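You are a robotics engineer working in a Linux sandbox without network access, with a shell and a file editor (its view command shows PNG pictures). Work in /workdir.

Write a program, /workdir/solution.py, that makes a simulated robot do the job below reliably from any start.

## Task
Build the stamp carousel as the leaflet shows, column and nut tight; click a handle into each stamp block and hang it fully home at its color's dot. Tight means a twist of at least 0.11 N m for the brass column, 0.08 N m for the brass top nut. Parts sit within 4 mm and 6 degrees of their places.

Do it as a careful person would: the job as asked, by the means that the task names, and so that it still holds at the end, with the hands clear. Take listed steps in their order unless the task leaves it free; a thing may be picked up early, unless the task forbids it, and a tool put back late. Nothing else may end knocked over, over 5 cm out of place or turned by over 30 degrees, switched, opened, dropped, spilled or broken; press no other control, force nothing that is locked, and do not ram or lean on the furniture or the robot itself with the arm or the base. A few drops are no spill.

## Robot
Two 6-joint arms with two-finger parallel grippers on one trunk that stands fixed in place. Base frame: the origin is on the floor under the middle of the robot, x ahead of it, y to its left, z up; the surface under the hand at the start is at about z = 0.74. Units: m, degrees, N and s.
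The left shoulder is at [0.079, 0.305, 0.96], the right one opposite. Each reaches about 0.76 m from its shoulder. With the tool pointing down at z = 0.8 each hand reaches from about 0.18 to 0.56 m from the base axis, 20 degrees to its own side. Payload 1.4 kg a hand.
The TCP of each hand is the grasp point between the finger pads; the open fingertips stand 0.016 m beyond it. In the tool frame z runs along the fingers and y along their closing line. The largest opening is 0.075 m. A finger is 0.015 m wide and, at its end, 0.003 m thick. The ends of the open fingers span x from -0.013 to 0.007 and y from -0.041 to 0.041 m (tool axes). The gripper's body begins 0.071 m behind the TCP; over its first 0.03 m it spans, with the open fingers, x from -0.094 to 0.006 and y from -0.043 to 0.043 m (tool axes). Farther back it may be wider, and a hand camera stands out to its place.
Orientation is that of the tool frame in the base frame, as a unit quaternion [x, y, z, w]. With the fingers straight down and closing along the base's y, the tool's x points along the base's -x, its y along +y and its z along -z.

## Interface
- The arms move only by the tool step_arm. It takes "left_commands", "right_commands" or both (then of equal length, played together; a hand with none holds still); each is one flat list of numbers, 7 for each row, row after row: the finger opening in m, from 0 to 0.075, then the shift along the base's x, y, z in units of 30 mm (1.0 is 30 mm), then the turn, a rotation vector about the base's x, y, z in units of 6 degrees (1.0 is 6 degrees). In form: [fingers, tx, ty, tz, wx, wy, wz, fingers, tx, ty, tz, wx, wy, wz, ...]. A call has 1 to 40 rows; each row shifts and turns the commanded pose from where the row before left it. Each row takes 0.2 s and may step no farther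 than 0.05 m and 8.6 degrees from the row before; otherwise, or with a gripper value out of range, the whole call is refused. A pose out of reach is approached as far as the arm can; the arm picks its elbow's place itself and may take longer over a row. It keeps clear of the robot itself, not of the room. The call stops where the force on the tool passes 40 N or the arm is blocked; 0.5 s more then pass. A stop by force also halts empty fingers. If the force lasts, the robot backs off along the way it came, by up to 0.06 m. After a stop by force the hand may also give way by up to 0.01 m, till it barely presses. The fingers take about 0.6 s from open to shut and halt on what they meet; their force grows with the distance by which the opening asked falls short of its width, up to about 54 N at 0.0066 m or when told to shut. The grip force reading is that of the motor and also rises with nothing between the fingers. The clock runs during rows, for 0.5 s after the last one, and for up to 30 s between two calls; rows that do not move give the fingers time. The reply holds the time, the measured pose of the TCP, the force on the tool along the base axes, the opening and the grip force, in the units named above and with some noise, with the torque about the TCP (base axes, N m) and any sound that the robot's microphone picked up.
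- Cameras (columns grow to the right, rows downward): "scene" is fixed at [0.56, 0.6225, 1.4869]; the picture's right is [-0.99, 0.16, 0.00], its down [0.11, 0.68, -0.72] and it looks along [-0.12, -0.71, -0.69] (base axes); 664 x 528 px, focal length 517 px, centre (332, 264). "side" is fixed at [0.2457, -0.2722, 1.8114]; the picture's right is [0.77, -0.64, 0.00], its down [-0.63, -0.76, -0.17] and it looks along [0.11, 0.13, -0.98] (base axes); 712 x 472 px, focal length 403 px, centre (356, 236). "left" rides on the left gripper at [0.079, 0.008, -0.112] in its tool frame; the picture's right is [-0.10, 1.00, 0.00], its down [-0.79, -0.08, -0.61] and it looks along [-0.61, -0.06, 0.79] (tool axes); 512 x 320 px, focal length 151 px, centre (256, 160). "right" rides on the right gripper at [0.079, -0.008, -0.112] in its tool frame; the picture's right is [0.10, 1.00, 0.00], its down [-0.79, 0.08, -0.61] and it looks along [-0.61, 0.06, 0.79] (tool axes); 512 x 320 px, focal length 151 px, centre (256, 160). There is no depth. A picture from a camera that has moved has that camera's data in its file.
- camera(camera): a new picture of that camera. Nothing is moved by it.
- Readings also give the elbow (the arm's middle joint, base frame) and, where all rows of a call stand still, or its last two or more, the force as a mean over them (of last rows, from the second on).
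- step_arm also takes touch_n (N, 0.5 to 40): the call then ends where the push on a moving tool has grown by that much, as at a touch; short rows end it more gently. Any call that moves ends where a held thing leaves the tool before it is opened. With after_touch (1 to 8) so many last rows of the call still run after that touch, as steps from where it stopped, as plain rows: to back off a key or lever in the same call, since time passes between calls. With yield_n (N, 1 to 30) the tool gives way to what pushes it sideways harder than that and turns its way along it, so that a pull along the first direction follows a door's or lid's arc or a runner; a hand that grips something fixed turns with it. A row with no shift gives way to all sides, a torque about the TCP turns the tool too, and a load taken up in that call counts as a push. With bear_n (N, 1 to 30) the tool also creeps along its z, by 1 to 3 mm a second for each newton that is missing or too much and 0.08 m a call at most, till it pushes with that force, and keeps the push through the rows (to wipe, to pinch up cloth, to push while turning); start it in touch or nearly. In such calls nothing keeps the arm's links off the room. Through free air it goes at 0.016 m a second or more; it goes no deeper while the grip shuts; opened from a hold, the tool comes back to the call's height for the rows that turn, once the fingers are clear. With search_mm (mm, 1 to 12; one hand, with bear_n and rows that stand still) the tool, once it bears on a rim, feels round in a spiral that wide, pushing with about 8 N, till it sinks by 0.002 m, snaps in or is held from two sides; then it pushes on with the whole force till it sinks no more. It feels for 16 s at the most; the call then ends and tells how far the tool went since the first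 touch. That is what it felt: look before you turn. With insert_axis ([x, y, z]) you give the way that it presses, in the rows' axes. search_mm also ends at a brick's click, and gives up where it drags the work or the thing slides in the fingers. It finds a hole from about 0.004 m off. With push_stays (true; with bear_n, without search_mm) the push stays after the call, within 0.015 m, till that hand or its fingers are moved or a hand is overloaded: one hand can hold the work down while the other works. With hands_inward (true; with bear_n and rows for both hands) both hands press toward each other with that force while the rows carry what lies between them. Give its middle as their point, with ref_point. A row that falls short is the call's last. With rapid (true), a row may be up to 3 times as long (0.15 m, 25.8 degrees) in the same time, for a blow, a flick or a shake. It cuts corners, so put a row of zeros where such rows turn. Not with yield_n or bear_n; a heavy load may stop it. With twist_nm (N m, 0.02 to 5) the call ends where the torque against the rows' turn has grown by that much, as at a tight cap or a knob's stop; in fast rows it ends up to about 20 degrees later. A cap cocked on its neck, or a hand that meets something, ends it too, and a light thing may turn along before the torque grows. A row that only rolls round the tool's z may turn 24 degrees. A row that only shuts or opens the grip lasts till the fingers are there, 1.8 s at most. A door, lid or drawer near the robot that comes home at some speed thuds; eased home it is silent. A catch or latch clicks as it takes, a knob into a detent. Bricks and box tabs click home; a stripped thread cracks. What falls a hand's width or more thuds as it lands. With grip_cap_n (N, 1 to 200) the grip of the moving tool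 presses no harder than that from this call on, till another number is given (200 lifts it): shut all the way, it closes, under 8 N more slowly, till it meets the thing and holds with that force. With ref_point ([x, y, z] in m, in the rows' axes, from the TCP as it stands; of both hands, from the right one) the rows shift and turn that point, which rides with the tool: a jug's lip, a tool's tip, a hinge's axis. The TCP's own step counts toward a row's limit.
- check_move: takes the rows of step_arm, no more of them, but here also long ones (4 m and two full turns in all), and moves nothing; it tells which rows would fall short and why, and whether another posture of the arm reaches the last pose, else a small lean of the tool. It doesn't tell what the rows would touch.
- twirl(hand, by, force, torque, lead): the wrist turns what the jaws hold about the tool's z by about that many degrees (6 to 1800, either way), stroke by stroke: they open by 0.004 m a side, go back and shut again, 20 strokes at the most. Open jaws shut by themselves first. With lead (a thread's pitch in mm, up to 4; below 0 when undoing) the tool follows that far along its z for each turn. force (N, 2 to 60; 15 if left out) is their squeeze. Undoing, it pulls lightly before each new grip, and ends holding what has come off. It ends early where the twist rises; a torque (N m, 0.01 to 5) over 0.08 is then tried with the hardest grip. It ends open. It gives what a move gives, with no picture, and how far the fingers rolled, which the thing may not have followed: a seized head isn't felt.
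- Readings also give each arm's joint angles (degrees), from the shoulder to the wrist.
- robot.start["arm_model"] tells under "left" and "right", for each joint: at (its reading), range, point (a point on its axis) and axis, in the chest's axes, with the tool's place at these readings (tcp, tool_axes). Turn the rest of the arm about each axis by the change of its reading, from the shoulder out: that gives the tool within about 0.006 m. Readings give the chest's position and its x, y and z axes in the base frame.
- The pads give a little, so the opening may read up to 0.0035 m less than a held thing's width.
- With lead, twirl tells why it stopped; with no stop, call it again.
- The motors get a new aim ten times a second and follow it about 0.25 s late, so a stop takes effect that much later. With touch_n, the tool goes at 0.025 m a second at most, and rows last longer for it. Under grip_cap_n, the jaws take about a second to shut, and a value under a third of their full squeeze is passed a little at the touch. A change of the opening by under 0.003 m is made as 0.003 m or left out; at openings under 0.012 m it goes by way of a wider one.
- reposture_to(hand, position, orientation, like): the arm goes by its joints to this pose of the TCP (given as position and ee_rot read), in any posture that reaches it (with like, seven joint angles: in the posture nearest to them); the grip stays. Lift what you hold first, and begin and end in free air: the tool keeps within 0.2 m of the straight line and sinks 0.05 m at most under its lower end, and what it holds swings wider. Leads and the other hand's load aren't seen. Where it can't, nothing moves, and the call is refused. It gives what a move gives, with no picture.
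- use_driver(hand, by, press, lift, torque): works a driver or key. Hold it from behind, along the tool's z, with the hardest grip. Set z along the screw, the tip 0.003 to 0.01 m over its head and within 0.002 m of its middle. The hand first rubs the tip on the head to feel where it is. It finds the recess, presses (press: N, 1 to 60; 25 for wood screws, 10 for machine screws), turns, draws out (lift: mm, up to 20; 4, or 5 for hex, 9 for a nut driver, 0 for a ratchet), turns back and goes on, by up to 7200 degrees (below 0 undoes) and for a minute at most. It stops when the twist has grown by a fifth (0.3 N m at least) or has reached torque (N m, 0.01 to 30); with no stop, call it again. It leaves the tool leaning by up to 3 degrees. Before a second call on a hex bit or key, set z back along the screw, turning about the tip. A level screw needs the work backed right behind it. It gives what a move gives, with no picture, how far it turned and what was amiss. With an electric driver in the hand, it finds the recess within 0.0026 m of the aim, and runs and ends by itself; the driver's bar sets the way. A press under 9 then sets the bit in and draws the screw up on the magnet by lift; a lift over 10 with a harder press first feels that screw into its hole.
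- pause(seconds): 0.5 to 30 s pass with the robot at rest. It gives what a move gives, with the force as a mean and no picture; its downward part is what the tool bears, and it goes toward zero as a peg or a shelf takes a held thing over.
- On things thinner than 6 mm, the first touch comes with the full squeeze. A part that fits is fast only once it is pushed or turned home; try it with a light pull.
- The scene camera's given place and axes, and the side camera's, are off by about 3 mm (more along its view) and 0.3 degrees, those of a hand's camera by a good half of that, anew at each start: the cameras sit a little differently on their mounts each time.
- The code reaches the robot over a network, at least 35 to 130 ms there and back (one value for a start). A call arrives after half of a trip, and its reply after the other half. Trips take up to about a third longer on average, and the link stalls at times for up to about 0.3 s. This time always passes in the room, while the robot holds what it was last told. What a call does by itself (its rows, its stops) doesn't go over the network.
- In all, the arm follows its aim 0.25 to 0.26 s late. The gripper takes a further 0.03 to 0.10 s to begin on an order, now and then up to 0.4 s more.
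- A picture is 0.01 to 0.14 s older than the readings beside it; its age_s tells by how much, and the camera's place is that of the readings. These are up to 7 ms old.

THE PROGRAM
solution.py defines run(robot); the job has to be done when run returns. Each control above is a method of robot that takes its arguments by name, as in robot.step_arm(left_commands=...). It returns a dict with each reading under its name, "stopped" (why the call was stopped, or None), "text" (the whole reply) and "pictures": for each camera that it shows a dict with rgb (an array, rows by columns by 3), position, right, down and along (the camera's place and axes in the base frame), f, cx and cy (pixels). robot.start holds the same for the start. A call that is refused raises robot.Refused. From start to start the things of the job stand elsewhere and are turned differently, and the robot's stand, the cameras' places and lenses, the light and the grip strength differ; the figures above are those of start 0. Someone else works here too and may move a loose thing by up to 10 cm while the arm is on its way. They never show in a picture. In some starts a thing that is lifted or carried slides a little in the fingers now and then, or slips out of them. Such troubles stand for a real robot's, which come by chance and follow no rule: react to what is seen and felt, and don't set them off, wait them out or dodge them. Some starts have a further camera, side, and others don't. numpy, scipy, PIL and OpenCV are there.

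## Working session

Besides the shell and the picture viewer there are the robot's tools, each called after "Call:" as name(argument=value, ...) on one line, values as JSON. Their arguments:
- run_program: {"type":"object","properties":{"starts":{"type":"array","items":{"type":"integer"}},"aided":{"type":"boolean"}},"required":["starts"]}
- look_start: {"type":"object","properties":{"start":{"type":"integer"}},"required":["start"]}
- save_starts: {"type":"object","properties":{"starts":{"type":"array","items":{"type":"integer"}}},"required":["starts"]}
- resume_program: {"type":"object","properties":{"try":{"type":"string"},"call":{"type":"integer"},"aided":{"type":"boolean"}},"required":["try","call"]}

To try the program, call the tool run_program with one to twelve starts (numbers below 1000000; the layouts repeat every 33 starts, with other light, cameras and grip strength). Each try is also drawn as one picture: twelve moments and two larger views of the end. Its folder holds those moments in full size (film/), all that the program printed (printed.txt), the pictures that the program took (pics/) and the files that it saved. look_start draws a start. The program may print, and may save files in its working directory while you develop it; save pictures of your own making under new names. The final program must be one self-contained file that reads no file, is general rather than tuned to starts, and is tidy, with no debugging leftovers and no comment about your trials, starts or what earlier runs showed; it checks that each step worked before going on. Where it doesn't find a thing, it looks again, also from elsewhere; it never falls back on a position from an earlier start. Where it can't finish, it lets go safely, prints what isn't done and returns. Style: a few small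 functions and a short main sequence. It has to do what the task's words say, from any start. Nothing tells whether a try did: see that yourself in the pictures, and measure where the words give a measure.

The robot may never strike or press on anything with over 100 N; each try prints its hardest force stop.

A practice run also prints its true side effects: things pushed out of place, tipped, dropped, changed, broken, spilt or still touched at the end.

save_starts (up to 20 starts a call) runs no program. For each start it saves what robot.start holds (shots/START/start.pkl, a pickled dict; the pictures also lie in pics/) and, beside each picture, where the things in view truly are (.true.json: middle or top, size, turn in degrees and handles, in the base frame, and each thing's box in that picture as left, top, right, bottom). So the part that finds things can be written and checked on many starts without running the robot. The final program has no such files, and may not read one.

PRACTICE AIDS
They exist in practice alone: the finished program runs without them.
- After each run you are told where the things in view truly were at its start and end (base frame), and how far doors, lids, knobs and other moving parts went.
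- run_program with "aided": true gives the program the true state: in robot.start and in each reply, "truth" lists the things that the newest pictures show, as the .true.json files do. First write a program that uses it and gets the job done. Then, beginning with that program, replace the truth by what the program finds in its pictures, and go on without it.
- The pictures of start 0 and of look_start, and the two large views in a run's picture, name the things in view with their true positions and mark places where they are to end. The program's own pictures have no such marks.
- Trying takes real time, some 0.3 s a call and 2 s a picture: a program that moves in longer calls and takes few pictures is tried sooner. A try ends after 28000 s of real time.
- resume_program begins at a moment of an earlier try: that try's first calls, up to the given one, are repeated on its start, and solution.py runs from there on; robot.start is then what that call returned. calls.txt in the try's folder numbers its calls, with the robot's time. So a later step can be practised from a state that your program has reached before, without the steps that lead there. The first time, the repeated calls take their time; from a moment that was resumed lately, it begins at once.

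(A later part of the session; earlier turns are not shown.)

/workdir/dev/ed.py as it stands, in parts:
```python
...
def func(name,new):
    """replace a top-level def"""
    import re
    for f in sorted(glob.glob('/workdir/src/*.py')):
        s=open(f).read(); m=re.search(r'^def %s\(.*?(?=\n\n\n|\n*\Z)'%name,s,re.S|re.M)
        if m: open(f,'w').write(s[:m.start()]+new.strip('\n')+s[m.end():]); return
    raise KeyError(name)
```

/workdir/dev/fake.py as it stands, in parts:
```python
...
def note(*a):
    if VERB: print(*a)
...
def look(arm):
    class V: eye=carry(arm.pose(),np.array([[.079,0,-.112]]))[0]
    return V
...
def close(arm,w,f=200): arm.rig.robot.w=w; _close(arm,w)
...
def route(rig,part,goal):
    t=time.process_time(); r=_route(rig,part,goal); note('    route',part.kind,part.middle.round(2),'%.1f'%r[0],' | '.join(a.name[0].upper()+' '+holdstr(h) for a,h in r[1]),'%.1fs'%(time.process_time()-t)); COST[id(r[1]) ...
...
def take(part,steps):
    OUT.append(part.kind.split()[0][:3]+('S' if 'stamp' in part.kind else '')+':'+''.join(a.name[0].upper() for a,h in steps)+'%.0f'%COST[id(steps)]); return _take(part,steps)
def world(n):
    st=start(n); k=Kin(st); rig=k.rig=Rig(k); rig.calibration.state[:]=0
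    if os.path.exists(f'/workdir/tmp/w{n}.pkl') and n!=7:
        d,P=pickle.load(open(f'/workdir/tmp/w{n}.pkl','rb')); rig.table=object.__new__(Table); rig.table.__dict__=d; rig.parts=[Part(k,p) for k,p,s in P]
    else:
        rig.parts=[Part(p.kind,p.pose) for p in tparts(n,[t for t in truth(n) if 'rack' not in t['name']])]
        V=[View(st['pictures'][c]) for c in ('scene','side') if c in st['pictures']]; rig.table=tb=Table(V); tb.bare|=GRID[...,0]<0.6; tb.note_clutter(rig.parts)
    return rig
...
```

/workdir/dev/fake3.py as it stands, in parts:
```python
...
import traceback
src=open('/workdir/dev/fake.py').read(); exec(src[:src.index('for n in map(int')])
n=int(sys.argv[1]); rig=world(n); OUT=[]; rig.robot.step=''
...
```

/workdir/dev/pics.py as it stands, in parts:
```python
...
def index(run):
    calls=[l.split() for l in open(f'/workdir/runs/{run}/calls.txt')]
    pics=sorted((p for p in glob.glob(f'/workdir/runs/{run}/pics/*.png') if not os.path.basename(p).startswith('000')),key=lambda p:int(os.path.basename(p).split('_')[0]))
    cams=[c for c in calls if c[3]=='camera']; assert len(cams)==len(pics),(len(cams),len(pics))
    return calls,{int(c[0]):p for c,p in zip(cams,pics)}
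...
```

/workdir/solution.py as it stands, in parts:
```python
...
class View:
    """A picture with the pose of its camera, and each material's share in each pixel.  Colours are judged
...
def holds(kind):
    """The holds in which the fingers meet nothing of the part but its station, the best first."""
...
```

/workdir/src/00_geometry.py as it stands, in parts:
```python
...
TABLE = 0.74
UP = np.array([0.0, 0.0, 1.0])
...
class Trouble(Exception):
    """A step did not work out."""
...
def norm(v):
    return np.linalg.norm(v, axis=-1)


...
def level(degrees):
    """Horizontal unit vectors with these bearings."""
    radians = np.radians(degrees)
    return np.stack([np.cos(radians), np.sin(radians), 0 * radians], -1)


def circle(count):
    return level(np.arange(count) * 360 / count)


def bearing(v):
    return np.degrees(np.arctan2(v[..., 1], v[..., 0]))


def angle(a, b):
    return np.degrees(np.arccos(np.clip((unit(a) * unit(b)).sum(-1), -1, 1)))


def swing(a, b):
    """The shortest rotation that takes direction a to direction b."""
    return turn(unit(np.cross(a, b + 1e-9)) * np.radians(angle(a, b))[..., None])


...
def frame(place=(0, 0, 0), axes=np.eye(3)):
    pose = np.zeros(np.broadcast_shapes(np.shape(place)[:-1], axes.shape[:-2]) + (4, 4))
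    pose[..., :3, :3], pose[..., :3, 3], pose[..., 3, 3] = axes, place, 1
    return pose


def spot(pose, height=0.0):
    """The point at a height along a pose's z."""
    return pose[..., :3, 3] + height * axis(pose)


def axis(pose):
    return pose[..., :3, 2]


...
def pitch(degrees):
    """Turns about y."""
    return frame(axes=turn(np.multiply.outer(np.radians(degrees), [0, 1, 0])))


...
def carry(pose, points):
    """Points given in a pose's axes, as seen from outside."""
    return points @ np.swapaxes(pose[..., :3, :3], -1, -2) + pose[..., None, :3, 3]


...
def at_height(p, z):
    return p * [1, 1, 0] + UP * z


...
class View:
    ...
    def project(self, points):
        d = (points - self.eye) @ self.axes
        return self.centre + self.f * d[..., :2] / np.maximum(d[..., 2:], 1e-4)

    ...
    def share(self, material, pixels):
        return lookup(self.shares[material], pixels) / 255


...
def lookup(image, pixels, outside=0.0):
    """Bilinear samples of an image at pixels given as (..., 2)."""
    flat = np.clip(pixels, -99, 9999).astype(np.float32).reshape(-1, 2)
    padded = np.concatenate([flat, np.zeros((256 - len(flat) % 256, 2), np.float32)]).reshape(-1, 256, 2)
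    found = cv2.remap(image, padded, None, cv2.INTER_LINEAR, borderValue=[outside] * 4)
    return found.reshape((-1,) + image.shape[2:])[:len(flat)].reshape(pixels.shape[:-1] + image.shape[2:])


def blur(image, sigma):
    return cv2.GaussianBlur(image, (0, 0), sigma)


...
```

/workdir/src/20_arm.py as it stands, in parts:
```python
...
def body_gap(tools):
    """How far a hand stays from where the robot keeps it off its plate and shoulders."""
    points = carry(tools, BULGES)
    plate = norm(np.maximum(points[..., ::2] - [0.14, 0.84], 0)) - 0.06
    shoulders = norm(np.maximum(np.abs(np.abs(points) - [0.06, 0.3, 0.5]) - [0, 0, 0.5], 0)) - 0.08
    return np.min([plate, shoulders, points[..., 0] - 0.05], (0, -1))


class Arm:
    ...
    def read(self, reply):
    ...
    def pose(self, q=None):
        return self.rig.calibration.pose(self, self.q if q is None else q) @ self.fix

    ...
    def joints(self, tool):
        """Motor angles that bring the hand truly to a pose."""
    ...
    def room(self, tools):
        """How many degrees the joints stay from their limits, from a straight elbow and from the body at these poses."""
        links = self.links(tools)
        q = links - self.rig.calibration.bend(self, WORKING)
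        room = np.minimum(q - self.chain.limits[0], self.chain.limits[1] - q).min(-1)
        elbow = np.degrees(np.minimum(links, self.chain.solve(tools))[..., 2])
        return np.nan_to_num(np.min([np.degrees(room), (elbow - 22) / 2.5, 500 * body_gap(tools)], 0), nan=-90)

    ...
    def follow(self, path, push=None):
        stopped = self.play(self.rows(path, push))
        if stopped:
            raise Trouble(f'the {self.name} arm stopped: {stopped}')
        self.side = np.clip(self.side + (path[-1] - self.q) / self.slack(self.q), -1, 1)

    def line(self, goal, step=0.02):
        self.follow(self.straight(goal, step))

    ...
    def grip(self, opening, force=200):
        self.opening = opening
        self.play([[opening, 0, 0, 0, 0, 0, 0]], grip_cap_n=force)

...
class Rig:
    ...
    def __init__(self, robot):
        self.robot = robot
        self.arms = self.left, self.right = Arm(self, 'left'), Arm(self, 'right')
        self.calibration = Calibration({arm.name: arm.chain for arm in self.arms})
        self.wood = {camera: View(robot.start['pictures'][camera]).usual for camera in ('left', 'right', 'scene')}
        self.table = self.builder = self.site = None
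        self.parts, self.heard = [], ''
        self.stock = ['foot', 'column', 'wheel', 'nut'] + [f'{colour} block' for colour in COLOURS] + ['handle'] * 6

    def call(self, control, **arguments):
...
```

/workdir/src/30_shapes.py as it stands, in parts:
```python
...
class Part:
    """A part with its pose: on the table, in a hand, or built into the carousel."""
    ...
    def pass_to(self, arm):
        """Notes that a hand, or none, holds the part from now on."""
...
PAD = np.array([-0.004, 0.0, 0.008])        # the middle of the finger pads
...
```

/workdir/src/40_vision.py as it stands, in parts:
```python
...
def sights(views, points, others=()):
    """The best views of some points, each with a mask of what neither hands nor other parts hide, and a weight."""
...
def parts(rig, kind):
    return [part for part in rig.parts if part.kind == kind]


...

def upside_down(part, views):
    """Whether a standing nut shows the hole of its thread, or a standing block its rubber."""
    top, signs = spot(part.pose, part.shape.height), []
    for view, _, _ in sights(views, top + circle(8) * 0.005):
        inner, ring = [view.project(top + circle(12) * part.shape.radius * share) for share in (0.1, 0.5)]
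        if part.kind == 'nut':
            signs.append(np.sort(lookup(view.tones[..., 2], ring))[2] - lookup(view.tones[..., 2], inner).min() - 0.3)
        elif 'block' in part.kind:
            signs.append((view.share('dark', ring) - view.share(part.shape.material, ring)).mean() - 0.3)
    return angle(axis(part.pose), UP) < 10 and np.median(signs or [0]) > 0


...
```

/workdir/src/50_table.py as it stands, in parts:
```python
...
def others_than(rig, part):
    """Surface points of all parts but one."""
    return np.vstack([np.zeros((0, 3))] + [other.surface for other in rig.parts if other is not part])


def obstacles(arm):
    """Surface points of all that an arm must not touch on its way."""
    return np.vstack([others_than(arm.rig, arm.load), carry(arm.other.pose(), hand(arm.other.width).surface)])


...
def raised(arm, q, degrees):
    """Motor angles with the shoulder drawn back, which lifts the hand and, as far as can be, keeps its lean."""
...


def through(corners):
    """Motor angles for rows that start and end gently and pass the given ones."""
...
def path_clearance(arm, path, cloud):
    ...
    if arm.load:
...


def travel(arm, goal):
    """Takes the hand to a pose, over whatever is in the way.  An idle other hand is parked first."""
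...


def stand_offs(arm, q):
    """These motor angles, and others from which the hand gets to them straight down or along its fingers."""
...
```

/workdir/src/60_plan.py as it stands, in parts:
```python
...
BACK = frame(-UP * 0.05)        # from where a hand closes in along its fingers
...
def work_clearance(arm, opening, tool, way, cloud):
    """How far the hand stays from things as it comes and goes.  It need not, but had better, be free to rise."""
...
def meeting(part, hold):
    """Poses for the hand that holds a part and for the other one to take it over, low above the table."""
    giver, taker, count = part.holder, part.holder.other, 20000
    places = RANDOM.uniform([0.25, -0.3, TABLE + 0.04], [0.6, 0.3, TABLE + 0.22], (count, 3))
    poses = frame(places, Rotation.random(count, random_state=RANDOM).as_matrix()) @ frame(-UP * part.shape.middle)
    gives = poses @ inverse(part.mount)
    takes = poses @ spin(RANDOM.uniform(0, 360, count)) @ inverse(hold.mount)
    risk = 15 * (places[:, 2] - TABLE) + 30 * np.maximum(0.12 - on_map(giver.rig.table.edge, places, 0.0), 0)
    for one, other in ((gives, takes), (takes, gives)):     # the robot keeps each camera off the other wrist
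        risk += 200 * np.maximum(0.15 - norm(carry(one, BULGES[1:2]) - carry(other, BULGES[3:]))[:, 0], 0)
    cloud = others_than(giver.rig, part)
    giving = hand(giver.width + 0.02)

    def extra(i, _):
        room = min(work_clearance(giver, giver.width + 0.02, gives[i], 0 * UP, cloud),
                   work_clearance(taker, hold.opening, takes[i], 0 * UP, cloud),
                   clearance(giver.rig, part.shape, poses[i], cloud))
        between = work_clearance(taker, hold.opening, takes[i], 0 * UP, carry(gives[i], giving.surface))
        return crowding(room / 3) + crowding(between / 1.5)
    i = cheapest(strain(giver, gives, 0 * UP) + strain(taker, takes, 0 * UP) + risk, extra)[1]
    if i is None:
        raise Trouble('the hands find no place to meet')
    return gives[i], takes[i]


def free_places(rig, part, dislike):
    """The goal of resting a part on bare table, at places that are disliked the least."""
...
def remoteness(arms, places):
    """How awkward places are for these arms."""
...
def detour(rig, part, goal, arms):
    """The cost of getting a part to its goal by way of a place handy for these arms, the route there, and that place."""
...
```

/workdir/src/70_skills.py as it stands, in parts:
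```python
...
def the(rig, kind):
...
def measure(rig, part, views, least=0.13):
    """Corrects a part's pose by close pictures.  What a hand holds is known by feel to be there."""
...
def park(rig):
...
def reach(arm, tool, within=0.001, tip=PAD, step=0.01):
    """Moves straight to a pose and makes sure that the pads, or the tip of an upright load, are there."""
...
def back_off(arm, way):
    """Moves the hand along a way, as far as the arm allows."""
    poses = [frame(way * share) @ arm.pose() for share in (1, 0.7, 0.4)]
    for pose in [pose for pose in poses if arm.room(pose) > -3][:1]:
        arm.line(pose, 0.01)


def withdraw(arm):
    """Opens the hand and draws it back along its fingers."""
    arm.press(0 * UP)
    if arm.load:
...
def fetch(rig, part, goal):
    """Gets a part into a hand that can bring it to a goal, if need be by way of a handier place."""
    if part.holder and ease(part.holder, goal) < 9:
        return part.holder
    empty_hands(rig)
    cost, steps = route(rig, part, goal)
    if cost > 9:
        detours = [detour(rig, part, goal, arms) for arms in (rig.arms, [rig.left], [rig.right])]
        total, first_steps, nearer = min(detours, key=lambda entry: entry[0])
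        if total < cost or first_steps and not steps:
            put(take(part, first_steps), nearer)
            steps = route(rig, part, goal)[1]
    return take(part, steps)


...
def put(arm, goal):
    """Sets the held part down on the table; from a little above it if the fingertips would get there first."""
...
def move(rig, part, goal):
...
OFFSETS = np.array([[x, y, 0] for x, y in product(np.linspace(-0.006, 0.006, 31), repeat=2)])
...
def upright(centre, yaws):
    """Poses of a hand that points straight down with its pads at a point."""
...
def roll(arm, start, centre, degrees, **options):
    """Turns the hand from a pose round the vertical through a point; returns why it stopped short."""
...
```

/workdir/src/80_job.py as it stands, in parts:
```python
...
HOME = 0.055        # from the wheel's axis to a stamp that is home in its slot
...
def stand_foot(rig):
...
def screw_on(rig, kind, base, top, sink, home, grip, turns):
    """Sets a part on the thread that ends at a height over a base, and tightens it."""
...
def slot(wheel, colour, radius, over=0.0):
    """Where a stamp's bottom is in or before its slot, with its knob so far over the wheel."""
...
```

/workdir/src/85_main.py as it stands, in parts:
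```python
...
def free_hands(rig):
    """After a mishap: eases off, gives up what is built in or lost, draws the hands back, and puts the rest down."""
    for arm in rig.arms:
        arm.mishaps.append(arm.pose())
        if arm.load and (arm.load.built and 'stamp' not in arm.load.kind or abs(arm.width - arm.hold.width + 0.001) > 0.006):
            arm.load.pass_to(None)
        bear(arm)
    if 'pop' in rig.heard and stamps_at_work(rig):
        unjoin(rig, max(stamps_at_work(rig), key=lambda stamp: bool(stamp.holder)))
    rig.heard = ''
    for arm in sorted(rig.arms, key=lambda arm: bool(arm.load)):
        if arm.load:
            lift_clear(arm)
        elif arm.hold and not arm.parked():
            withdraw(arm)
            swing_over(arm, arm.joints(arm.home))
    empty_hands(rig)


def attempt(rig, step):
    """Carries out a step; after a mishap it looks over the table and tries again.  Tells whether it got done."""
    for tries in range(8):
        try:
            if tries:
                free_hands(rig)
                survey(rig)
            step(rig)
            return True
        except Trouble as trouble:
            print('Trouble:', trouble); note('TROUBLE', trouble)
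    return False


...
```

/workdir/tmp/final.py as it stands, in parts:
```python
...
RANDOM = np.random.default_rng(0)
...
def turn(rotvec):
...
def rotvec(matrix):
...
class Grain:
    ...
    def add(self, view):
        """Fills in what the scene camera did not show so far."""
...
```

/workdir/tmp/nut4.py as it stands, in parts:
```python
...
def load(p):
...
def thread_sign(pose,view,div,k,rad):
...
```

```bash
cd /workdir && cat > tmp/edit1.py <<'E'
import sys; sys.path.insert(0,'/workdir/dev'); from ed import *
func('upside_down','''def upside_down(part, views):
    """Whether a standing block shows its rubber."""
    top = spot(part.pose, part.shape.height) + circle(12) * part.shape.radius / 2
    signs = [(view.share('dark', view.project(top)) - view.share(part.shape.material, view.project(top))).mean()
             for view, _, _ in sights(views, top)]
    return 'block' in part.kind and angle(axis(part.pose), UP) < 10 and np.median(signs or [0]) > 0.3
''')
func('fit_nut','''def thread_sign(pose, view):
    """How much darker than all round it the picture is where a nut in this pose has the hole of its thread."""
    places, bright = carry(pose, OFFSETS / 1.2), blur(view.tones[..., 2], 0.5)
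    rim = lookup(bright, view.project(places[:, None] + 0.0058 * circle(12) @ pose[:3, :3].T))
    return (rim.min(1) - lookup(bright, view.project(places))).max()


def free_quarter(arm, part):
    """The yaw from which an upright hand is freest to give a part a quarter turn, or None if there is no room."""
    yaws = bearing(part.middle - arm.chain.root) + np.arange(90, -91, -15)
    tools, cloud = upright(part.middle, yaws), others_than(arm.rig, part)
    free = np.minimum(arm.room(tools) / 1000, [work_clearance(arm, 0.05, tool, 0 * UP, cloud) for tool in tools])
    worst, yaw = max((free[i:i + 7].min() - 1e-5 * abs(i - 3), yaws[i]) for i in range(7))
    return yaw if worst > 0.004 else None


def find_thread(arm, nut):
    """Turns a nut that may have toppled before the hand's camera, quarter by quarter, to see which way its thread faces."""
    rig, signs, nut.pose = arm.rig, [], frame(at_height(nut.middle, TABLE))
    if free_quarter(arm, nut) is None:
        move(rig, nut, free_places(rig, nut, lambda places: remoteness([arm], places) + 4 * (norm(places - rig.site) < 0.21)))
    yaw, centre, arm.opening = free_quarter(arm, nut), frame(-UP * nut.shape.middle), 0.05
    if yaw is None:
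        raise Trouble('there is no room to turn the nut')
    travel(arm, upright(nut.middle, yaw) @ frame(spot(BACK) * 0.7))
    measure(rig, nut, [arm.look()])
    for _ in range(4):
        reach(arm, upright(nut.middle, yaw), 0.0015)
        close(arm, 0.0255)
        view, held = arm.look(), carry(arm.pose(), PAD[None])[0]
        lying = frame(held, swing(UP, -arm.pose()[:3, 0])) @ centre
        note('   thread %.2f' % thread_sign(lying, view))
        if thread_sign(lying, view) > 0.22:
            nut.pose = frame(at_height(held, TABLE + 0.013), swing(UP, level(yaw))) @ centre
            break
        signs.append(thread_sign(frame(held) @ pitch(180) @ centre, view))
        roll(arm, upright(nut.middle, yaw), nut.middle, -90)
        arm.grip(0.05)
        roll(arm, upright(nut.middle, yaw - 90), nut.middle, 90)
    else:
        nut.pose = frame(nut.middle) @ pitch(180 * (np.median(signs) > 0.2)) @ centre
    withdraw(arm)


def fit_nut(rig):
    nut = the(rig, 'nut')
    if 'nut' in rig.fumbled and not nut.built and angle(axis(nut.pose), UP) < 20:
        find_thread(rig.builder, nut)
    screw_on(rig, 'nut', the(rig, 'wheel'), top=0.0325, sink=0.003, home=0.0235, grip=0.0125, turns=6)
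''')
rep("""        self.parts, self.heard = [], ''
""","""        self.parts, self.heard = [], ''
        self.fumbled = set()        # the kinds of parts that were in a hand when something went wrong
""")
rep("""        arm.mishaps.append(arm.pose())
        if arm.load and (""","""        arm.mishaps.append(arm.pose())
        rig.fumbled |= {arm.load.kind} if arm.load else set()
        if arm.load and (""")
rep("""    if cost > 9:
        detours = [detour(rig, part, goal, arms) for arms in (rig.arms, [rig.left], [rig.right])]
        total, first_steps, nearer = min(detours, key=lambda entry: entry[0])
        if total < cost or first_steps and not steps:
            put(take(part, first_steps), nearer)
            steps = route(rig, part, goal)[1]
""","""    for bearable in (9, 29):
        if cost > bearable:
            detours = [detour(rig, part, goal, arms) for arms in (rig.arms, [rig.left], [rig.right])]
            total, first_steps, nearer = min(detours, key=lambda entry: entry[0])
            if total < cost or first_steps and not steps:
                put(take(part, first_steps), nearer)
                cost, steps = route(rig, part, goal)
""")
rep("for tries in range(8):","for tries in range(12):")
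rep("""    for one, other in ((gives, takes), (takes, gives)):""","""    for arm in (giver, taker):
        risk += (np.maximum(norm((places - arm.chain.root)[:, :2]) - 0.55, 0) / 0.05) ** 2
    for one, other in ((gives, takes), (takes, gives)):""")
E
python tmp/edit1.py; sed -n 1,16p src/00_geometry.py; sed -n 67,72p src/00_geometry.py; cat dev/fake3.py; sed -n 1,6p dev/fake.py; cat final.sh; cat runs/038_start218/printed.txt | head -4; python - <<'E'
import sys,json; sys.path.insert(0,'dev'); from pics import index
calls,P=index('038_start218'); print(len(calls)); print([(c[0],c[1],c[3][:4]) for c in calls[-50:]])
for c in sorted(P)[-8:]: print(c,P[c],json.load(open(P[c].replace('.png','.json'))))
E
```

```text
"""Builds the stamp carousel with two arms.

The hands' true poses come from matching the table's wood grain in the hand cameras against the
scene camera.  Parts are found by colour and measured by fitting their turned outlines to edges.
Poses are 4 x 4 matrices; a part's z runs up its axis from its bottom.
"""
from functools import lru_cache, partial
from itertools import product

import cv2
import numpy as np
from scipy.spatial import ConvexHull, cKDTree
from scipy.spatial.transform import Rotation

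TABLE = 0.74
UP = np.array([0.0, 0.0, 1.0])
def attitude(yaw, lean=0.0, toward=0.0):
    """Tool axes: fingers down, turned by yaw, then leant so that they point toward a bearing."""
    return turn(np.radians(lean) * level(toward - 90)) @ turn(np.radians(yaw) * UP) @ DOWN


def frame(place=(0, 0, 0), axes=np.eye(3)):
"""python fake3.py N colour...: carousel set up at once, then these stamps"""
import traceback
src=open('/workdir/dev/fake.py').read(); exec(src[:src.index('for n in map(int')])
n=int(sys.argv[1]); rig=world(n); OUT=[]; rig.robot.step=''
_so=swing_over; _f=Arm.follow; LAST=[]
def follow(arm,path,push=None): LAST[:]=[arm.q.copy(),path]; _f(arm,path,push)
Arm.follow=follow
def swing_over(arm,goal):
    t=time.process_time(); cloud=obstacles(arm); q0=arm.q.copy()
    try: _so(arm,goal)
    except Trouble:
        print('   FAIL',arm.name,arm.load and arm.load.kind,'from',spot(arm.pose()),np.degrees(arm.q).round(),'to',spot(arm.pose(goal)),np.degrees(goal).round(),'ends',path_clearance(arm,[arm.q,goal],cloud)); pickle.dump((arm.name,arm.q,goal,cloud,rig.table.__dict__,arm.opening,arm.width),open('/workdir/tmp/fail.pkl','wb')); raise
    if time.process_time()-t>1.5:
        P=LAST[1]; T=np.array([arm.pose(q) for q in P]); print('   slow',arm.name,arm.load and arm.load.kind,'%.0f'%(time.process_time()-t),spot(arm.pose(q0)),spot(arm.pose()))
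        print('      gaps',*(path_clearance(arm,P,cloud)*1000).round().astype(int)); print('      body',*((body_gap(T)+.025)*1000).round().astype(int)); print('      apart',*np.degrees(np.minimum(np.abs(P-q0).max(1),np.abs(P-goal).max(1))).round().astype(int))
stand_foot(rig); park(rig); f=the(rig,'foot')
for k,z in (('column',.02),('wheel',.105),('nut',.1285)):
    p=the(rig,k); p.pose=frame(spot(f.pose,z))@spin(float(os.environ.get('YAW',0))); p.built=p.sure=True
f.built=f.sure=True
park(rig)
for c in sys.argv[2:]:
    try: hang_stamp(c,rig)
    except Trouble: print(*[f.name for f in traceback.extract_tb(sys.exc_info()[2])]); break
print(*OUT)
"""kinematic stand-in: python dev/fake.py N...  (planner + control flow only)"""
exec(open("/workdir/dev/lib.py").read())
import builtins
VERB=os.environ.get('V')
def note(*a):
    if VERB: print(*a)
#!/bin/sh
cat src/[0-8]*.py | grep -v "^ *\(note\|show\)(" | sed "s/; note('TROUBLE', trouble)//" > ${1:-solution.py}
Trouble: the handle does not go in
Trouble: the right hand finds no free way
Trouble: the right hand finds no free way
Trouble: the right arm stopped: out of reach
996
[('947', '1840.7', 'step'), ('948', '1841.7', 'step'), ('949', '1844.3', 'step'), ('950', '1846.3', 'step'), ('951', '1862.2', 'step'), ('952', '1864.5', 'step'), ('953', '1876.0', 'step'), ('954', '1878.1', 'step'), ('955', '1883.0', 'step'), ('956', '1883.8', 'step'), ('957', '1884.7', 'step'), ('958', '1885.5', 'step'), ('959', '1886.3', 'step'), ('960', '1887.1', 'step'), ('961', '1887.9', 'step'), ('962', '1888.8', 'step'), ('963', '1889.6', 'step'), ('964', '1890.4', 'step'), ('965', '1891.3', 'step'), ('966', '1892.1', 'step'), ('967', '1892.9', 'step'), ('968', '1893.7', 'step'), ('969', '1894.6', 'step'), ('970', '1895.4', 'step'), ('971', '1896.2',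 'step'), ('972', '1897.0', 'step'), ('973', '1897.9', 'step'), ('974', '1898.7', 'step'), ('975', '1899.5', 'step'), ('976', '1900.3', 'step'), ('977', '1901.2', 'step'), ('978', '1902.0', 'step'), ('979', '1902.8', 'step'), ('980', '1903.6', 'step'), ('981', '1904.5', 'step'), ('982', '1908.3', 'step'), ('983', '1909.1', 'step'), ('984', '1909.9', 'step'), ('985', '1910.7', 'step'), ('986', '1911.6', 'step'), ('987', '1912.4', 'step'), ('988', '1913.2', 'step'), ('989', '1914.0', 'step'), ('990', '1914.9', 'step'), ('991', '1915.7', 'step'), ('992', '1916.5', 'step'), ('993', '1917.3', 'step'), ('994', '1918.2', 'step'), ('995', '1919.0', 'step'), ('996', '1919.8', 'step')]
926 /workdir/runs/038_start218/pics/983_right.png {'position': [0.3814, -0.4658, 0.9336], 'right': [0.9854, 0.0621, 0.1587], 'down': [0.0404, -0.9898, 0.1368], 'along': [0.1655, -0.1284, -0.9778], 'f': 150.6, 'cx': 256.0, 'cy': 160.0, 'age_s': 0.024}
928 /workdir/runs/038_start218/pics/985_right.png {'position': [0.3967, -0.3325, 0.9301], 'right': [0.9915, 0.1092, 0.071], 'down': [0.049, -0.8182, 0.5729], 'along': [0.1206, -0.5645, -0.8165], 'f': 150.6, 'cx': 256.0, 'cy': 160.0, 'age_s': 0.027}
930 /workdir/runs/038_start218/pics/987_right.png {'position': [0.3983, -0.3251, 0.898], 'right': [0.9906, 0.1202, 0.0649], 'down': [0.0586, -0.8029, 0.5932], 'along': [0.1233, -0.5838, -0.8024], 'f': 150.6, 'cx': 256.0, 'cy': 160.0, 'age_s': 0.043}
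935 /workdir/runs/038_start218/pics/992_right.png {'position': [0.4007, -0.3232, 0.9091], 'right': [0.9911, 0.1199, 0.0568], 'down': [0.0631, -0.8027, 0.593], 'along': [0.1168, -0.5842, -0.8032], 'f': 150.6, 'cx': 256.0, 'cy': 160.0, 'age_s': 0.047}
938 /workdir/runs/038_start218/pics/995_left.png {'position': [0.3933, 0.2468, 1.0333], 'right': [0.1791, 0.9634, 0.1995], 'down': [0.6962, -0.2674, 0.6661], 'along': [0.6951, 0.0196, -0.7186], 'f': 150.6, 'cx': 256.0, 'cy': 160.0, 'age_s': 0.027}
939 /workdir/runs/038_start218/pics/996_right.png {'position': [0.3353, 0.2472, 0.8051], 'right': [-0.3005, 0.9394, 0.165], 'down': [-0.3676, -0.2736, 0.8889], 'along': [0.8801, 0.2064, 0.4274], 'f': 150.6, 'cx': 256.0, 'cy': 160.0, 'age_s': 0.021}
941 /workdir/runs/038_start218/pics/998_left.png {'position': [0.3972, 0.2249, 1.0047], 'right': [0.1936, 0.9221, 0.3351], 'down': [0.7058, -0.3682, 0.6053], 'along': [0.6815, 0.1193, -0.7221], 'f': 150.6, 'cx': 256.0, 'cy': 160.0, 'age_s': 0.05}
942 /workdir/runs/038_start218/pics/999_right.png {'position': [0.3354, 0.2473, 0.8051], 'right': [-0.3005, 0.9394, 0.1651], 'down': [-0.3677, -0.2738, 0.8888], 'along': [0.8801, 0.2063, 0.4276], 'f': 150.6, 'cx': 256.0, 'cy': 160.0, 'age_s': 0.023}
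```

```bash
cd /workdir && cat > tmp/edit2.py <<'E'
import sys; sys.path.insert(0,'/workdir/dev'); from ed import *
func('swing_over','''def ways(arm, goal):
    """Corners of ever wider ways to a goal: first raised by the shoulder, then round about at random."""
    pairs = sorted(product(stand_offs(arm, arm.q), stand_offs(arm, goal)), key=lambda pair: pair[0][0] + pair[1][0])
    for ((_, start), (_, end)), (first, second) in product(pairs, sorted(product((0, 6, 13, 22, 32), repeat=2), key=sum)):
        yield arm.q, start, raised(arm, start, first), raised(arm, end, second), end, goal
    for index in RANDOM.integers(0, len(pairs), 400):
        (_, start), (_, end) = pairs[index]
        between = [raised(arm, q + RANDOM.normal(0, 0.3, 6), RANDOM.uniform(0, 30)) for q in (start, (start + end) / 2)]
        if arm.room(np.array([arm.pose(q) for q in between])).min() > 0:
            yield arm.q, start, *between, end, goal


def swing_over(arm, goal):
    """Moves the motors to a goal along the first way that is free enough."""
    cloud, ends, best = obstacles(arm), np.array([arm.q, goal]), (-1.0, None)
    least = np.minimum(path_clearance(arm, ends, cloud) - 0.003, 0.025)
    for count, path in enumerate(map(through, ways(arm, goal))):
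        checks = np.vstack([path, (path[1:] + path[:-1]) / 2])
        apart = np.degrees(np.abs(checks[:, None] - ends).max(-1))
        wanted = np.minimum(least + 0.003 * np.maximum(apart - 2, 0), 0.028).min(1)
        best = max(best, ((path_clearance(arm, checks, cloud) - wanted).min(), path), key=lambda entry: entry[0])
        if best[0] > -min(0.0001 * count, 0.008):
            break
    if best[0] < -0.02:
        arm.mishaps.append(arm.pose(goal))
        raise Trouble(f'the {arm.name} hand finds no free way')
    arm.follow(best[1])
''')
E
python tmp/edit2.py; cat > tmp/r218.py <<'E'
src=open('/workdir/dev/fake.py').read(); exec(src[:src.index('for n in map(int')])
import json
rig=world(20); OUT=[]; rig.robot.step=''; f=the(rig,'foot'); f.pose=frame([.405,.084,.74])
for k,z in (('column',.02),('wheel',.105),('nut',.1285)):
    p=the(rig,k); p.pose=frame(spot(f.pose,z)); p.built=p.sure=True
rig.parts=[p for p in rig.parts if p.built or p is f]
for c in ('orange','red','purple','blue'): rig.parts.append(Part(c+' stamp',frame(slot(the(rig,'wheel'),c,HOME))))
def tool(p):
    d=json.load(open('/workdir/runs/038_start218/pics/'+p)); s=1 if 'left' in p else -1
    M=np.array([[-.1*s,1,0],[-.79,-.08*s,-.61],[-.61,-.06*s,.79]]).T; R=np.array([d['right'],d['down'],d['along']]).T@turn(rotvec(M)).T; R=turn(rotvec(R))
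    return frame(d['position']-R@[.079,.008*s,-.112],R)
R,L=rig.right,rig.left
for back in (0.05,0.1):
    R.q=R.joints(tool('999_right.json')@frame(-UP*back)); L.q=L.joints(tool('998_left.json')@frame(-UP*0.025)); R.opening=R.width=0.03; L.width=0.025
    print(spot(R.pose()),axis(R.pose()),np.degrees(R.q).round(),R.room(R.pose()),'body',body_gap(R.pose()),spot(L.pose()))
    goal=R.joints(R.home); cloud=obstacles(R); print(np.degrees(goal).round(),path_clearance(R,[R.q,goal],cloud),len(stand_offs(R,R.q)))
    P=through(next(ways(R,goal))); print(*(path_clearance(R,P,cloud)*1000).round().astype(int)); print(*(body_gap(np.array([R.pose(q) for q in P]))*1000+25).round().astype(int))
    R.follow=lambda P:print('found',len(P),*(path_clearance(R,P,cloud)*1000).round().astype(int))
    t=time.process_time()
    try: swing_over(R,goal)
    except Trouble as e: print(e)
    print('%.1fs'%(time.process_time()-t))
E
timeout 150 python tmp/r218.py
```

```text
[0.412 0.261 0.869] [ 0.921  0.331 -0.205] [ 67.  61.  73. -26. 136.  28.] 20.212108376988226 body 0.076715228196579 [0.484 0.235 0.926]
[-14. -13. 123.  70.  90. -14.] [0.04 0.04] 4
34 22 6 -14 -1 9 20 40 40 40 40 40 40 40 40 40 40 40 40 40
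110 127 148 172 190 203 210 213 212 208 202 194 184 154 126 101 80 66 59 56
found 29 40 40 40 40 37 37 30 23 33 29 39 31 34 25 27 40 40 40 40 40 40 40 40 40 40 40 40 40 40
19.2s
[0.366 0.244 0.879] [ 0.921  0.331 -0.205] [ 71.  53.  85. -30. 140.  30.] 15.329059045529462 body 0.030658118091058922 [0.484 0.235 0.926]
[-14. -13. 123.  70.  90. -14.] [0.04 0.04] 3
35 24 8 5 0 10 25 40 40 40 40 40 40 40 40 40 40 40 40 40
65 82 105 131 152 167 178 184 186 185 181 177 169 142 117 94 76 64 58 56
found 34 34 33 38 32 34 39 40 40 40 40 40 40 40 40 40 40 40 40 40 40 40 40 40 40 40 40 40 40 40 40 40 40 40 40
12.3s
```

```bash
cd /workdir && grep -rhoi ".\{0,160\}out of reach.\{0,200\}" runs/0[0-2]*/printed.txt 2>/dev/null | cut -c1-380 | sort | uniq | awk 'length>70' | head -6
cat > tmp/edit3.py <<'E'
import sys; sys.path.insert(0,'/workdir/dev'); from ed import *
rep("""    for pose in [pose for pose in poses if arm.room(pose) > -3][:1]:
        arm.line(pose, 0.01)
""","""    for pose in [pose for pose in poses if arm.room(pose) > -3][:1]:
        try:
            arm.line(pose, 0.01)
        except Trouble as trouble:
            if 'reach' not in str(trouble):
                raise
""")
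E
python tmp/edit3.py
cat > dev/fake4.py <<'E'
"""fumbled nut: python fake4.py N"""
src=open('/workdir/dev/fake.py').read(); exec(src[:src.index('for n in map(int')])
n=int(sys.argv[1]); rig=world(n); OUT=[]; rig.robot.step=''
stand_foot(rig); f=the(rig,'foot')
for k,z in (('column',.02),('wheel',.105)):
    p=the(rig,k); p.pose=frame(spot(f.pose,z)); p.built=p.sure=True
f.built=f.sure=True; rig.fumbled.add('nut'); nut=the(rig,'nut'); start=nut.pose.copy()
for name in sys.argv[2:]:
    LOOKS=[0]
    def thread_sign(pose,view):
        LOOKS[0]+=1; side=abs(axis(pose)[2])<0.5
        return float(name=='lying' and side and LOOKS[0] in (4,5) or name=='flipped' and not side and LOOKS[0]<13)
    OUT=[]; t=time.process_time(); c=rig.robot.n; ok=attempt(rig,fit_nut); print(n,name,ok,'calls',rig.robot.n-c,'cpu%.0f'%(time.process_time()-t),*OUT,flush=True)
    for a in rig.arms:
        a.mishaps=[]
        if a.load: a.load.pass_to(None)
    park(rig); nut.pose=start; nut.built=nut.sure=nut.missed=False; nut.turned=0
E
(timeout 170 python dev/fake4.py 24 upright lying flipped > tmp/f4a.txt 2>&1 &) ; timeout 170 python dev/fake4.py 3 lying upright flipped > tmp/f4b.txt 2>&1; sleep 2; cat tmp/f4a.txt tmp/f4b.txt
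```

```text
24 upright True calls 107 cpu5 nut:R1 nut:L1
3 lying True calls 105 cpu19 nut:R16 nut:R6 nut:R2
3 upright True calls 93 cpu2 nut:R2
Trouble: no hand can take the nut where it belongs
Trouble: no hand can take the nut where it belongs
3 flipped True calls 160 cpu33 nut:R26 nut:R14 nut:30 nut:R16 nut:R14 nut:30 nut:R7 nut:R2
```

```bash
cd /workdir && (timeout 200 python dev/fake.py 20 > tmp/f20.txt 2>&1 &); sleep 45; cat tmp/f4a.txt; ./final.sh tmp/cand.py && python - <<'E'
import ast,re
s=open('/workdir/tmp/cand.py').read(); ast.parse(s); print(len(s.split('\n')), re.findall(r'note\(|show\(|mm\(',s), max(map(len,s.split('\n'))))
E
python -m pyflakes tmp/cand.py 2>&1 | head; diff old/final_038.py tmp/cand.py | grep -c '^[<>]'
```

```text
24 upright True calls 107 cpu5 nut:R1 nut:L1
Trouble: no hand can take the nut where it belongs
24 lying True calls 134 cpu98 nut:R2 nut:R13 nut:R13 nut:30 nut:L12 nut:L1
2134 [] 138
python3.13: No module named pyflakes
104
```

```bash
cd /workdir && cat > tmp/edit4.py <<'E'
import sys; sys.path.insert(0,'/workdir/dev'); from ed import *
func('find_thread','''def find_thread(arm, nut):
    """Turns a nut that may have toppled before the hand's camera, quarter by quarter, to see which way its thread faces."""
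    rig, signs, centre = arm.rig, [], frame(-UP * nut.shape.middle)
    nut.pose = frame(at_height(nut.middle, TABLE))
    if free_quarter(arm, nut) is None:
        move(rig, nut, free_places(rig, nut, lambda places: remoteness([arm], places) + 4 * (norm(places - rig.site) < 0.21)))
    yaw, arm.hold, arm.opening = free_quarter(arm, nut), holds('nut')[0], 0.05
    if yaw is None:
        raise Trouble('there is no room to turn the nut')
    travel(arm, upright(nut.middle, yaw) @ frame(spot(BACK) * 0.7))
    measure(rig, nut, [arm.look()])
    for _ in range(4):
        reach(arm, upright(nut.middle, yaw), 0.0015)
        close(arm, 0.0255)
        view, held = arm.look(), carry(arm.pose(), PAD[None])[0]
        if thread_sign(frame(held, swing(UP, -arm.pose()[:3, 0])) @ centre, view) > 0.22:
            nut.pose = frame(at_height(held, TABLE + 0.013), swing(UP, level(yaw))) @ centre
            break
        signs.append(thread_sign(frame(held) @ pitch(180) @ centre, view))
        roll(arm, upright(nut.middle, yaw), nut.middle, -90)
        arm.grip(0.05)
        roll(arm, upright(nut.middle, yaw - 90), nut.middle, 90)
    else:
        nut.pose = frame(nut.middle) @ pitch(180 if np.median(signs) > 0.2 else 0) @ centre
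    withdraw(arm)
''')
E
python tmp/edit4.py; ./final.sh && python - <<'E'
import ast,re,json,glob,sys,pickle,numpy as np
s=open('/workdir/solution.py').read(); ast.parse(s); print(len(s.split('\n')), re.findall(r'note\(|show\(|mm\(|open\(',s))
import solution as S
print('hold opening',S.holds('nut')[0].opening)
bad=0
for n in range(33):
    things=json.load(open(glob.glob(f'shots/{n}/pics/*scene*.true.json')[0]))['things']
    bad+=sum(t['tilt']!=0 for t in things if 'nut' in t['name'] or 'block' in t['name'])
print('tilted nuts or blocks at the start:',bad)
st=pickle.load(open('shots/3/start.pkl','rb')); v=S.View(st['pictures']['scene'])
print([S.upside_down(S.Part(k,S.frame([0.616,0.015,0.74])),[v]) for k in list(S.SHAPES)], S.thread_sign(S.frame([0.454,-0.566,0.764])@S.pitch(180),v))
E
cat tmp/f4a.txt tmp/f20.txt; timeout 60 python dev/fake4.py 3 upright; diff old/final_038.py solution.py
```

```text
2134 []
hold opening 0.046
tilted nuts or blocks at the start: 0
[False, False, False, False, False, False, False, False, np.False_, np.False_, np.False_, np.False_, np.False_, np.False_, False, False, False, False] 0.046482563
24 upright True calls 107 cpu5 nut:R1 nut:L1
Trouble: no hand can take the nut where it belongs
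24 lying True calls 134 cpu98 nut:R2 nut:R13 nut:R13 nut:30 nut:L12 nut:L1
Trouble: no hand can take the nut where it belongs
24 flipped True calls 147 cpu33 nut:R1 nut:L20 nut:R14 nut:30 nut:L6 nut:L1
3 upright True calls 93 cpu4 nut:R2
632a633
>         self.fumbled = set()        # the kinds of parts that were in a hand when something went wrong
1041,1049c1042,1046
<     """Whether a standing nut shows the hole of its thread, or a standing block its rubber."""
<     top, signs = spot(part.pose, part.shape.height), []
<     for view, _, _ in sights(views, top + circle(8) * 0.005):
<         inner, ring = [view.project(top + circle(12) * part.shape.radius * share) for share in (0.1, 0.5)]
<         if part.kind == 'nut':
<             signs.append(np.sort(lookup(view.tones[..., 2], ring))[2] - lookup(view.tones[..., 2], inner).min() - 0.3)
<         elif 'block' in part.kind:
<             signs.append((view.share('dark', ring) - view.share(part.shape.material, ring)).mean() - 0.3)
<     return angle(axis(part.pose), UP) < 10 and np.median(signs or [0]) > 0
---
>     """Whether a standing block shows its rubber."""
>     top = spot(part.pose, part.shape.height) + circle(12) * part.shape.radius / 2
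>     signs = [(view.share('dark', view.project(top)) - view.share(part.shape.material, view.project(top))).mean()
>              for view, _, _ in sights(views, top)]
>     return 'block' in part.kind and angle(axis(part.pose), UP) < 10 and np.median(signs or [0]) > 0.3
1180a1178,1189
> def ways(arm, goal):
>     """Corners of ever wider ways to a goal: first raised by the shoulder, then round about at random."""
>     pairs = sorted(product(stand_offs(arm, arm.q), stand_offs(arm, goal)), key=lambda pair: pair[0][0] + pair[1][0])
>     for ((_, start), (_, end)), (first, second) in product(pairs, sorted(product((0, 6, 13, 22, 32), repeat=2), key=sum)):
>         yield arm.q, start, raised(arm, start, first), raised(arm, end, second), end, goal
>     for index in RANDOM.integers(0, len(pairs), 400):
>         (_, start), (_, end) = pairs[index]
>         between = [raised(arm, q + RANDOM.normal(0, 0.3, 6), RANDOM.uniform(0, 30)) for q in (start, (start + end) / 2)]
>         if arm.room(np.array([arm.pose(q) for q in between])).min() > 0:
>             yield arm.q, start, *between, end, goal
> 
> 
1182c1191
<     """Moves the motors to a goal along the first of ever wider ways that is free enough."""
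---
>     """Moves the motors to a goal along the first way that is free enough."""
1185,1188c1194
<     pairs = sorted(product(stand_offs(arm, arm.q), stand_offs(arm, goal)), key=lambda pair: pair[0][0] + pair[1][0])
<     rises = sorted(product((0, 6, 13, 22, 32), repeat=2), key=sum)
<     for count, (((_, start), (_, end)), (first, second)) in enumerate(product(pairs, rises)):
<         path = through([arm.q, start, raised(arm, start, first), raised(arm, end, second), end, goal])
---
>     for count, path in enumerate(map(through, ways(arm, goal))):
1357a1364,1365
>     for arm in (giver, taker):
>         risk += (np.maximum(norm((places - arm.chain.root)[:, :2]) - 0.55, 0) / 0.05) ** 2
1567c1575,1579
<         arm.line(pose, 0.01)
---
>         try:
>             arm.line(pose, 0.01)
>         except Trouble as trouble:
>             if 'reach' not in str(trouble):
>                 raise
1636,1641c1648,1654
<     if cost > 9:
<         detours = [detour(rig, part, goal, arms) for arms in (rig.arms, [rig.left], [rig.right])]
<         total, first_steps, nearer = min(detours, key=lambda entry: entry[0])
<         if total < cost or first_steps and not steps:
<             put(take(part, first_steps), nearer)
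<             steps = route(rig, part, goal)[1]
---
>     for bearable in (9, 29):
>         if cost > bearable:
>             detours = [detour(rig, part, goal, arms) for arms in (rig.arms, [rig.left], [rig.right])]
>             total, first_steps, nearer = min(detours, key=lambda entry: entry[0])
>             if total < cost or first_steps and not steps:
>                 put(take(part, first_steps), nearer)
>                 cost, steps = route(rig, part, goal)
1856a1870,1912
> def thread_sign(pose, view):
>     """How much darker than all round it the picture is where a nut in this pose has the hole of its thread."""
>     places, bright = carry(pose, OFFSETS / 1.2), blur(view.tones[..., 2], 0.5)
>     rim = lookup(bright, view.project(places[:, None] + 0.0058 * circle(12) @ pose[:3, :3].T))
>     return (rim.min(1) - lookup(bright, view.project(places))).max()
> 
> 
> def free_quarter(arm, part):
>     """The yaw from which an upright hand is freest to give a part a quarter turn, or None if there is no room."""
>     yaws = bearing(part.middle - arm.chain.root) + np.arange(90, -91, -15)
>     tools, cloud = upright(part.middle, yaws), others_than(arm.rig, part)
>     free = np.minimum(arm.room(tools) / 1000, [work_clearance(arm, 0.05, tool, 0 * UP, cloud) for tool in tools])
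>     worst, yaw = max((free[i:i + 7].min() - 1e-5 * abs(i - 3), yaws[i]) for i in range(7))
>     return yaw if worst > 0.004 else None
> 
> 
> def find_thread(arm, nut):
>     """Turns a nut that may have toppled before the hand's camera, quarter by quarter, to see which way its thread faces."""
>     rig, signs, centre = arm.rig, [], frame(-UP * nut.shape.middle)
>     nut.pose = frame(at_height(nut.middle, TABLE))
>     if free_quarter(arm, nut) is None:
>         move(rig, nut, free_places(rig, nut, lambda places: remoteness([arm], places) + 4 * (norm(places - rig.site) < 0.21)))
>     yaw, arm.hold, arm.opening = free_quarter(arm, nut), holds('nut')[0], 0.05
>     if yaw is None:
>         raise Trouble('there is no room to turn the nut')
>     travel(arm, upright(nut.middle, yaw) @ frame(spot(BACK) * 0.7))
>     measure(rig, nut, [arm.look()])
>     for _ in range(4):
>         reach(arm, upright(nut.middle, yaw), 0.0015)
>         close(arm, 0.0255)
>         view, held = arm.look(), carry(arm.pose(), PAD[None])[0]
>         if thread_sign(frame(held, swing(UP, -arm.pose()[:3, 0])) @ centre, view) > 0.22:
>             nut.pose = frame(at_height(held, TABLE + 0.013), swing(UP, level(yaw))) @ centre
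>             break
>         signs.append(thread_sign(frame(held) @ pitch(180) @ centre, view))
>         roll(arm, upright(nut.middle, yaw), nut.middle, -90)
>         arm.grip(0.05)
>         roll(arm, upright(nut.middle, yaw - 90), nut.middle, 90)
>     else:
>         nut.pose = frame(nut.middle) @ pitch(180 if np.median(signs) > 0.2 else 0) @ centre
>     withdraw(arm)
> 
> 
1857a1914,1916
>     nut = the(rig, 'nut')
>     if 'nut' in rig.fumbled and not nut.built and angle(axis(nut.pose), UP) < 20:
>         find_thread(rig.builder, nut)
2024a2084
>         rig.fumbled |= {arm.load.kind} if arm.load else set()
2042c2102
<     for tries in range(8):
---
>     for tries in range(12):
```

```bash
cd /workdir && for i in $(seq 1 20); do [ -s tmp/f20.txt ] && break; pgrep -f "dev/fake.py" >/dev/null || break; sleep 5; done; cat tmp/f20.txt; cp solution.py old/final_039.py; cp -r src old/src_run039
```

```text
(no output)
```

```bash
cd /workdir && (OMP_NUM_THREADS=1 V=1 timeout 170 python -u dev/fake.py 20 > tmp/f20.txt 2>&1 &); OMP_NUM_THREADS=1 timeout 170 python -u dev/fake3.py 20 green yellow 2>&1 | cut -c1-200; sleep 1; for i in $(seq 1 24); do pgrep -f "dev/fake.py" >/dev/null || break; sleep 5; done; grep -v route tmp/f20.txt | grep -v "peck\|rim" | tail -8 | cut -c1-400
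```

```text
   slow left yellow stamp 3 [0.488 0.171 0.85 ] [ 0.349 -0.008  0.873]
      gaps 24 23 22 34 40 40 40 40 40 40 40 40 40 40 40 40 22 19 20 17
      body 259 264 271 283 271 256 246 240 238 240 244 237 229 215 202 191 182 177 176 175
      apart 1 4 7 12 16 20 25 34 26 25 28 32 27 22 17 12 7 4 1 0
foo:L5 han:RL3 greS:L3 han:RL3 yelS:L3
hang the orange stamp
click a handle into the red block
hang the red stamp
click a handle into the purple block
hang the purple stamp
click a handle into the blue block
hang the blue stamp
click a handle into the green block
```

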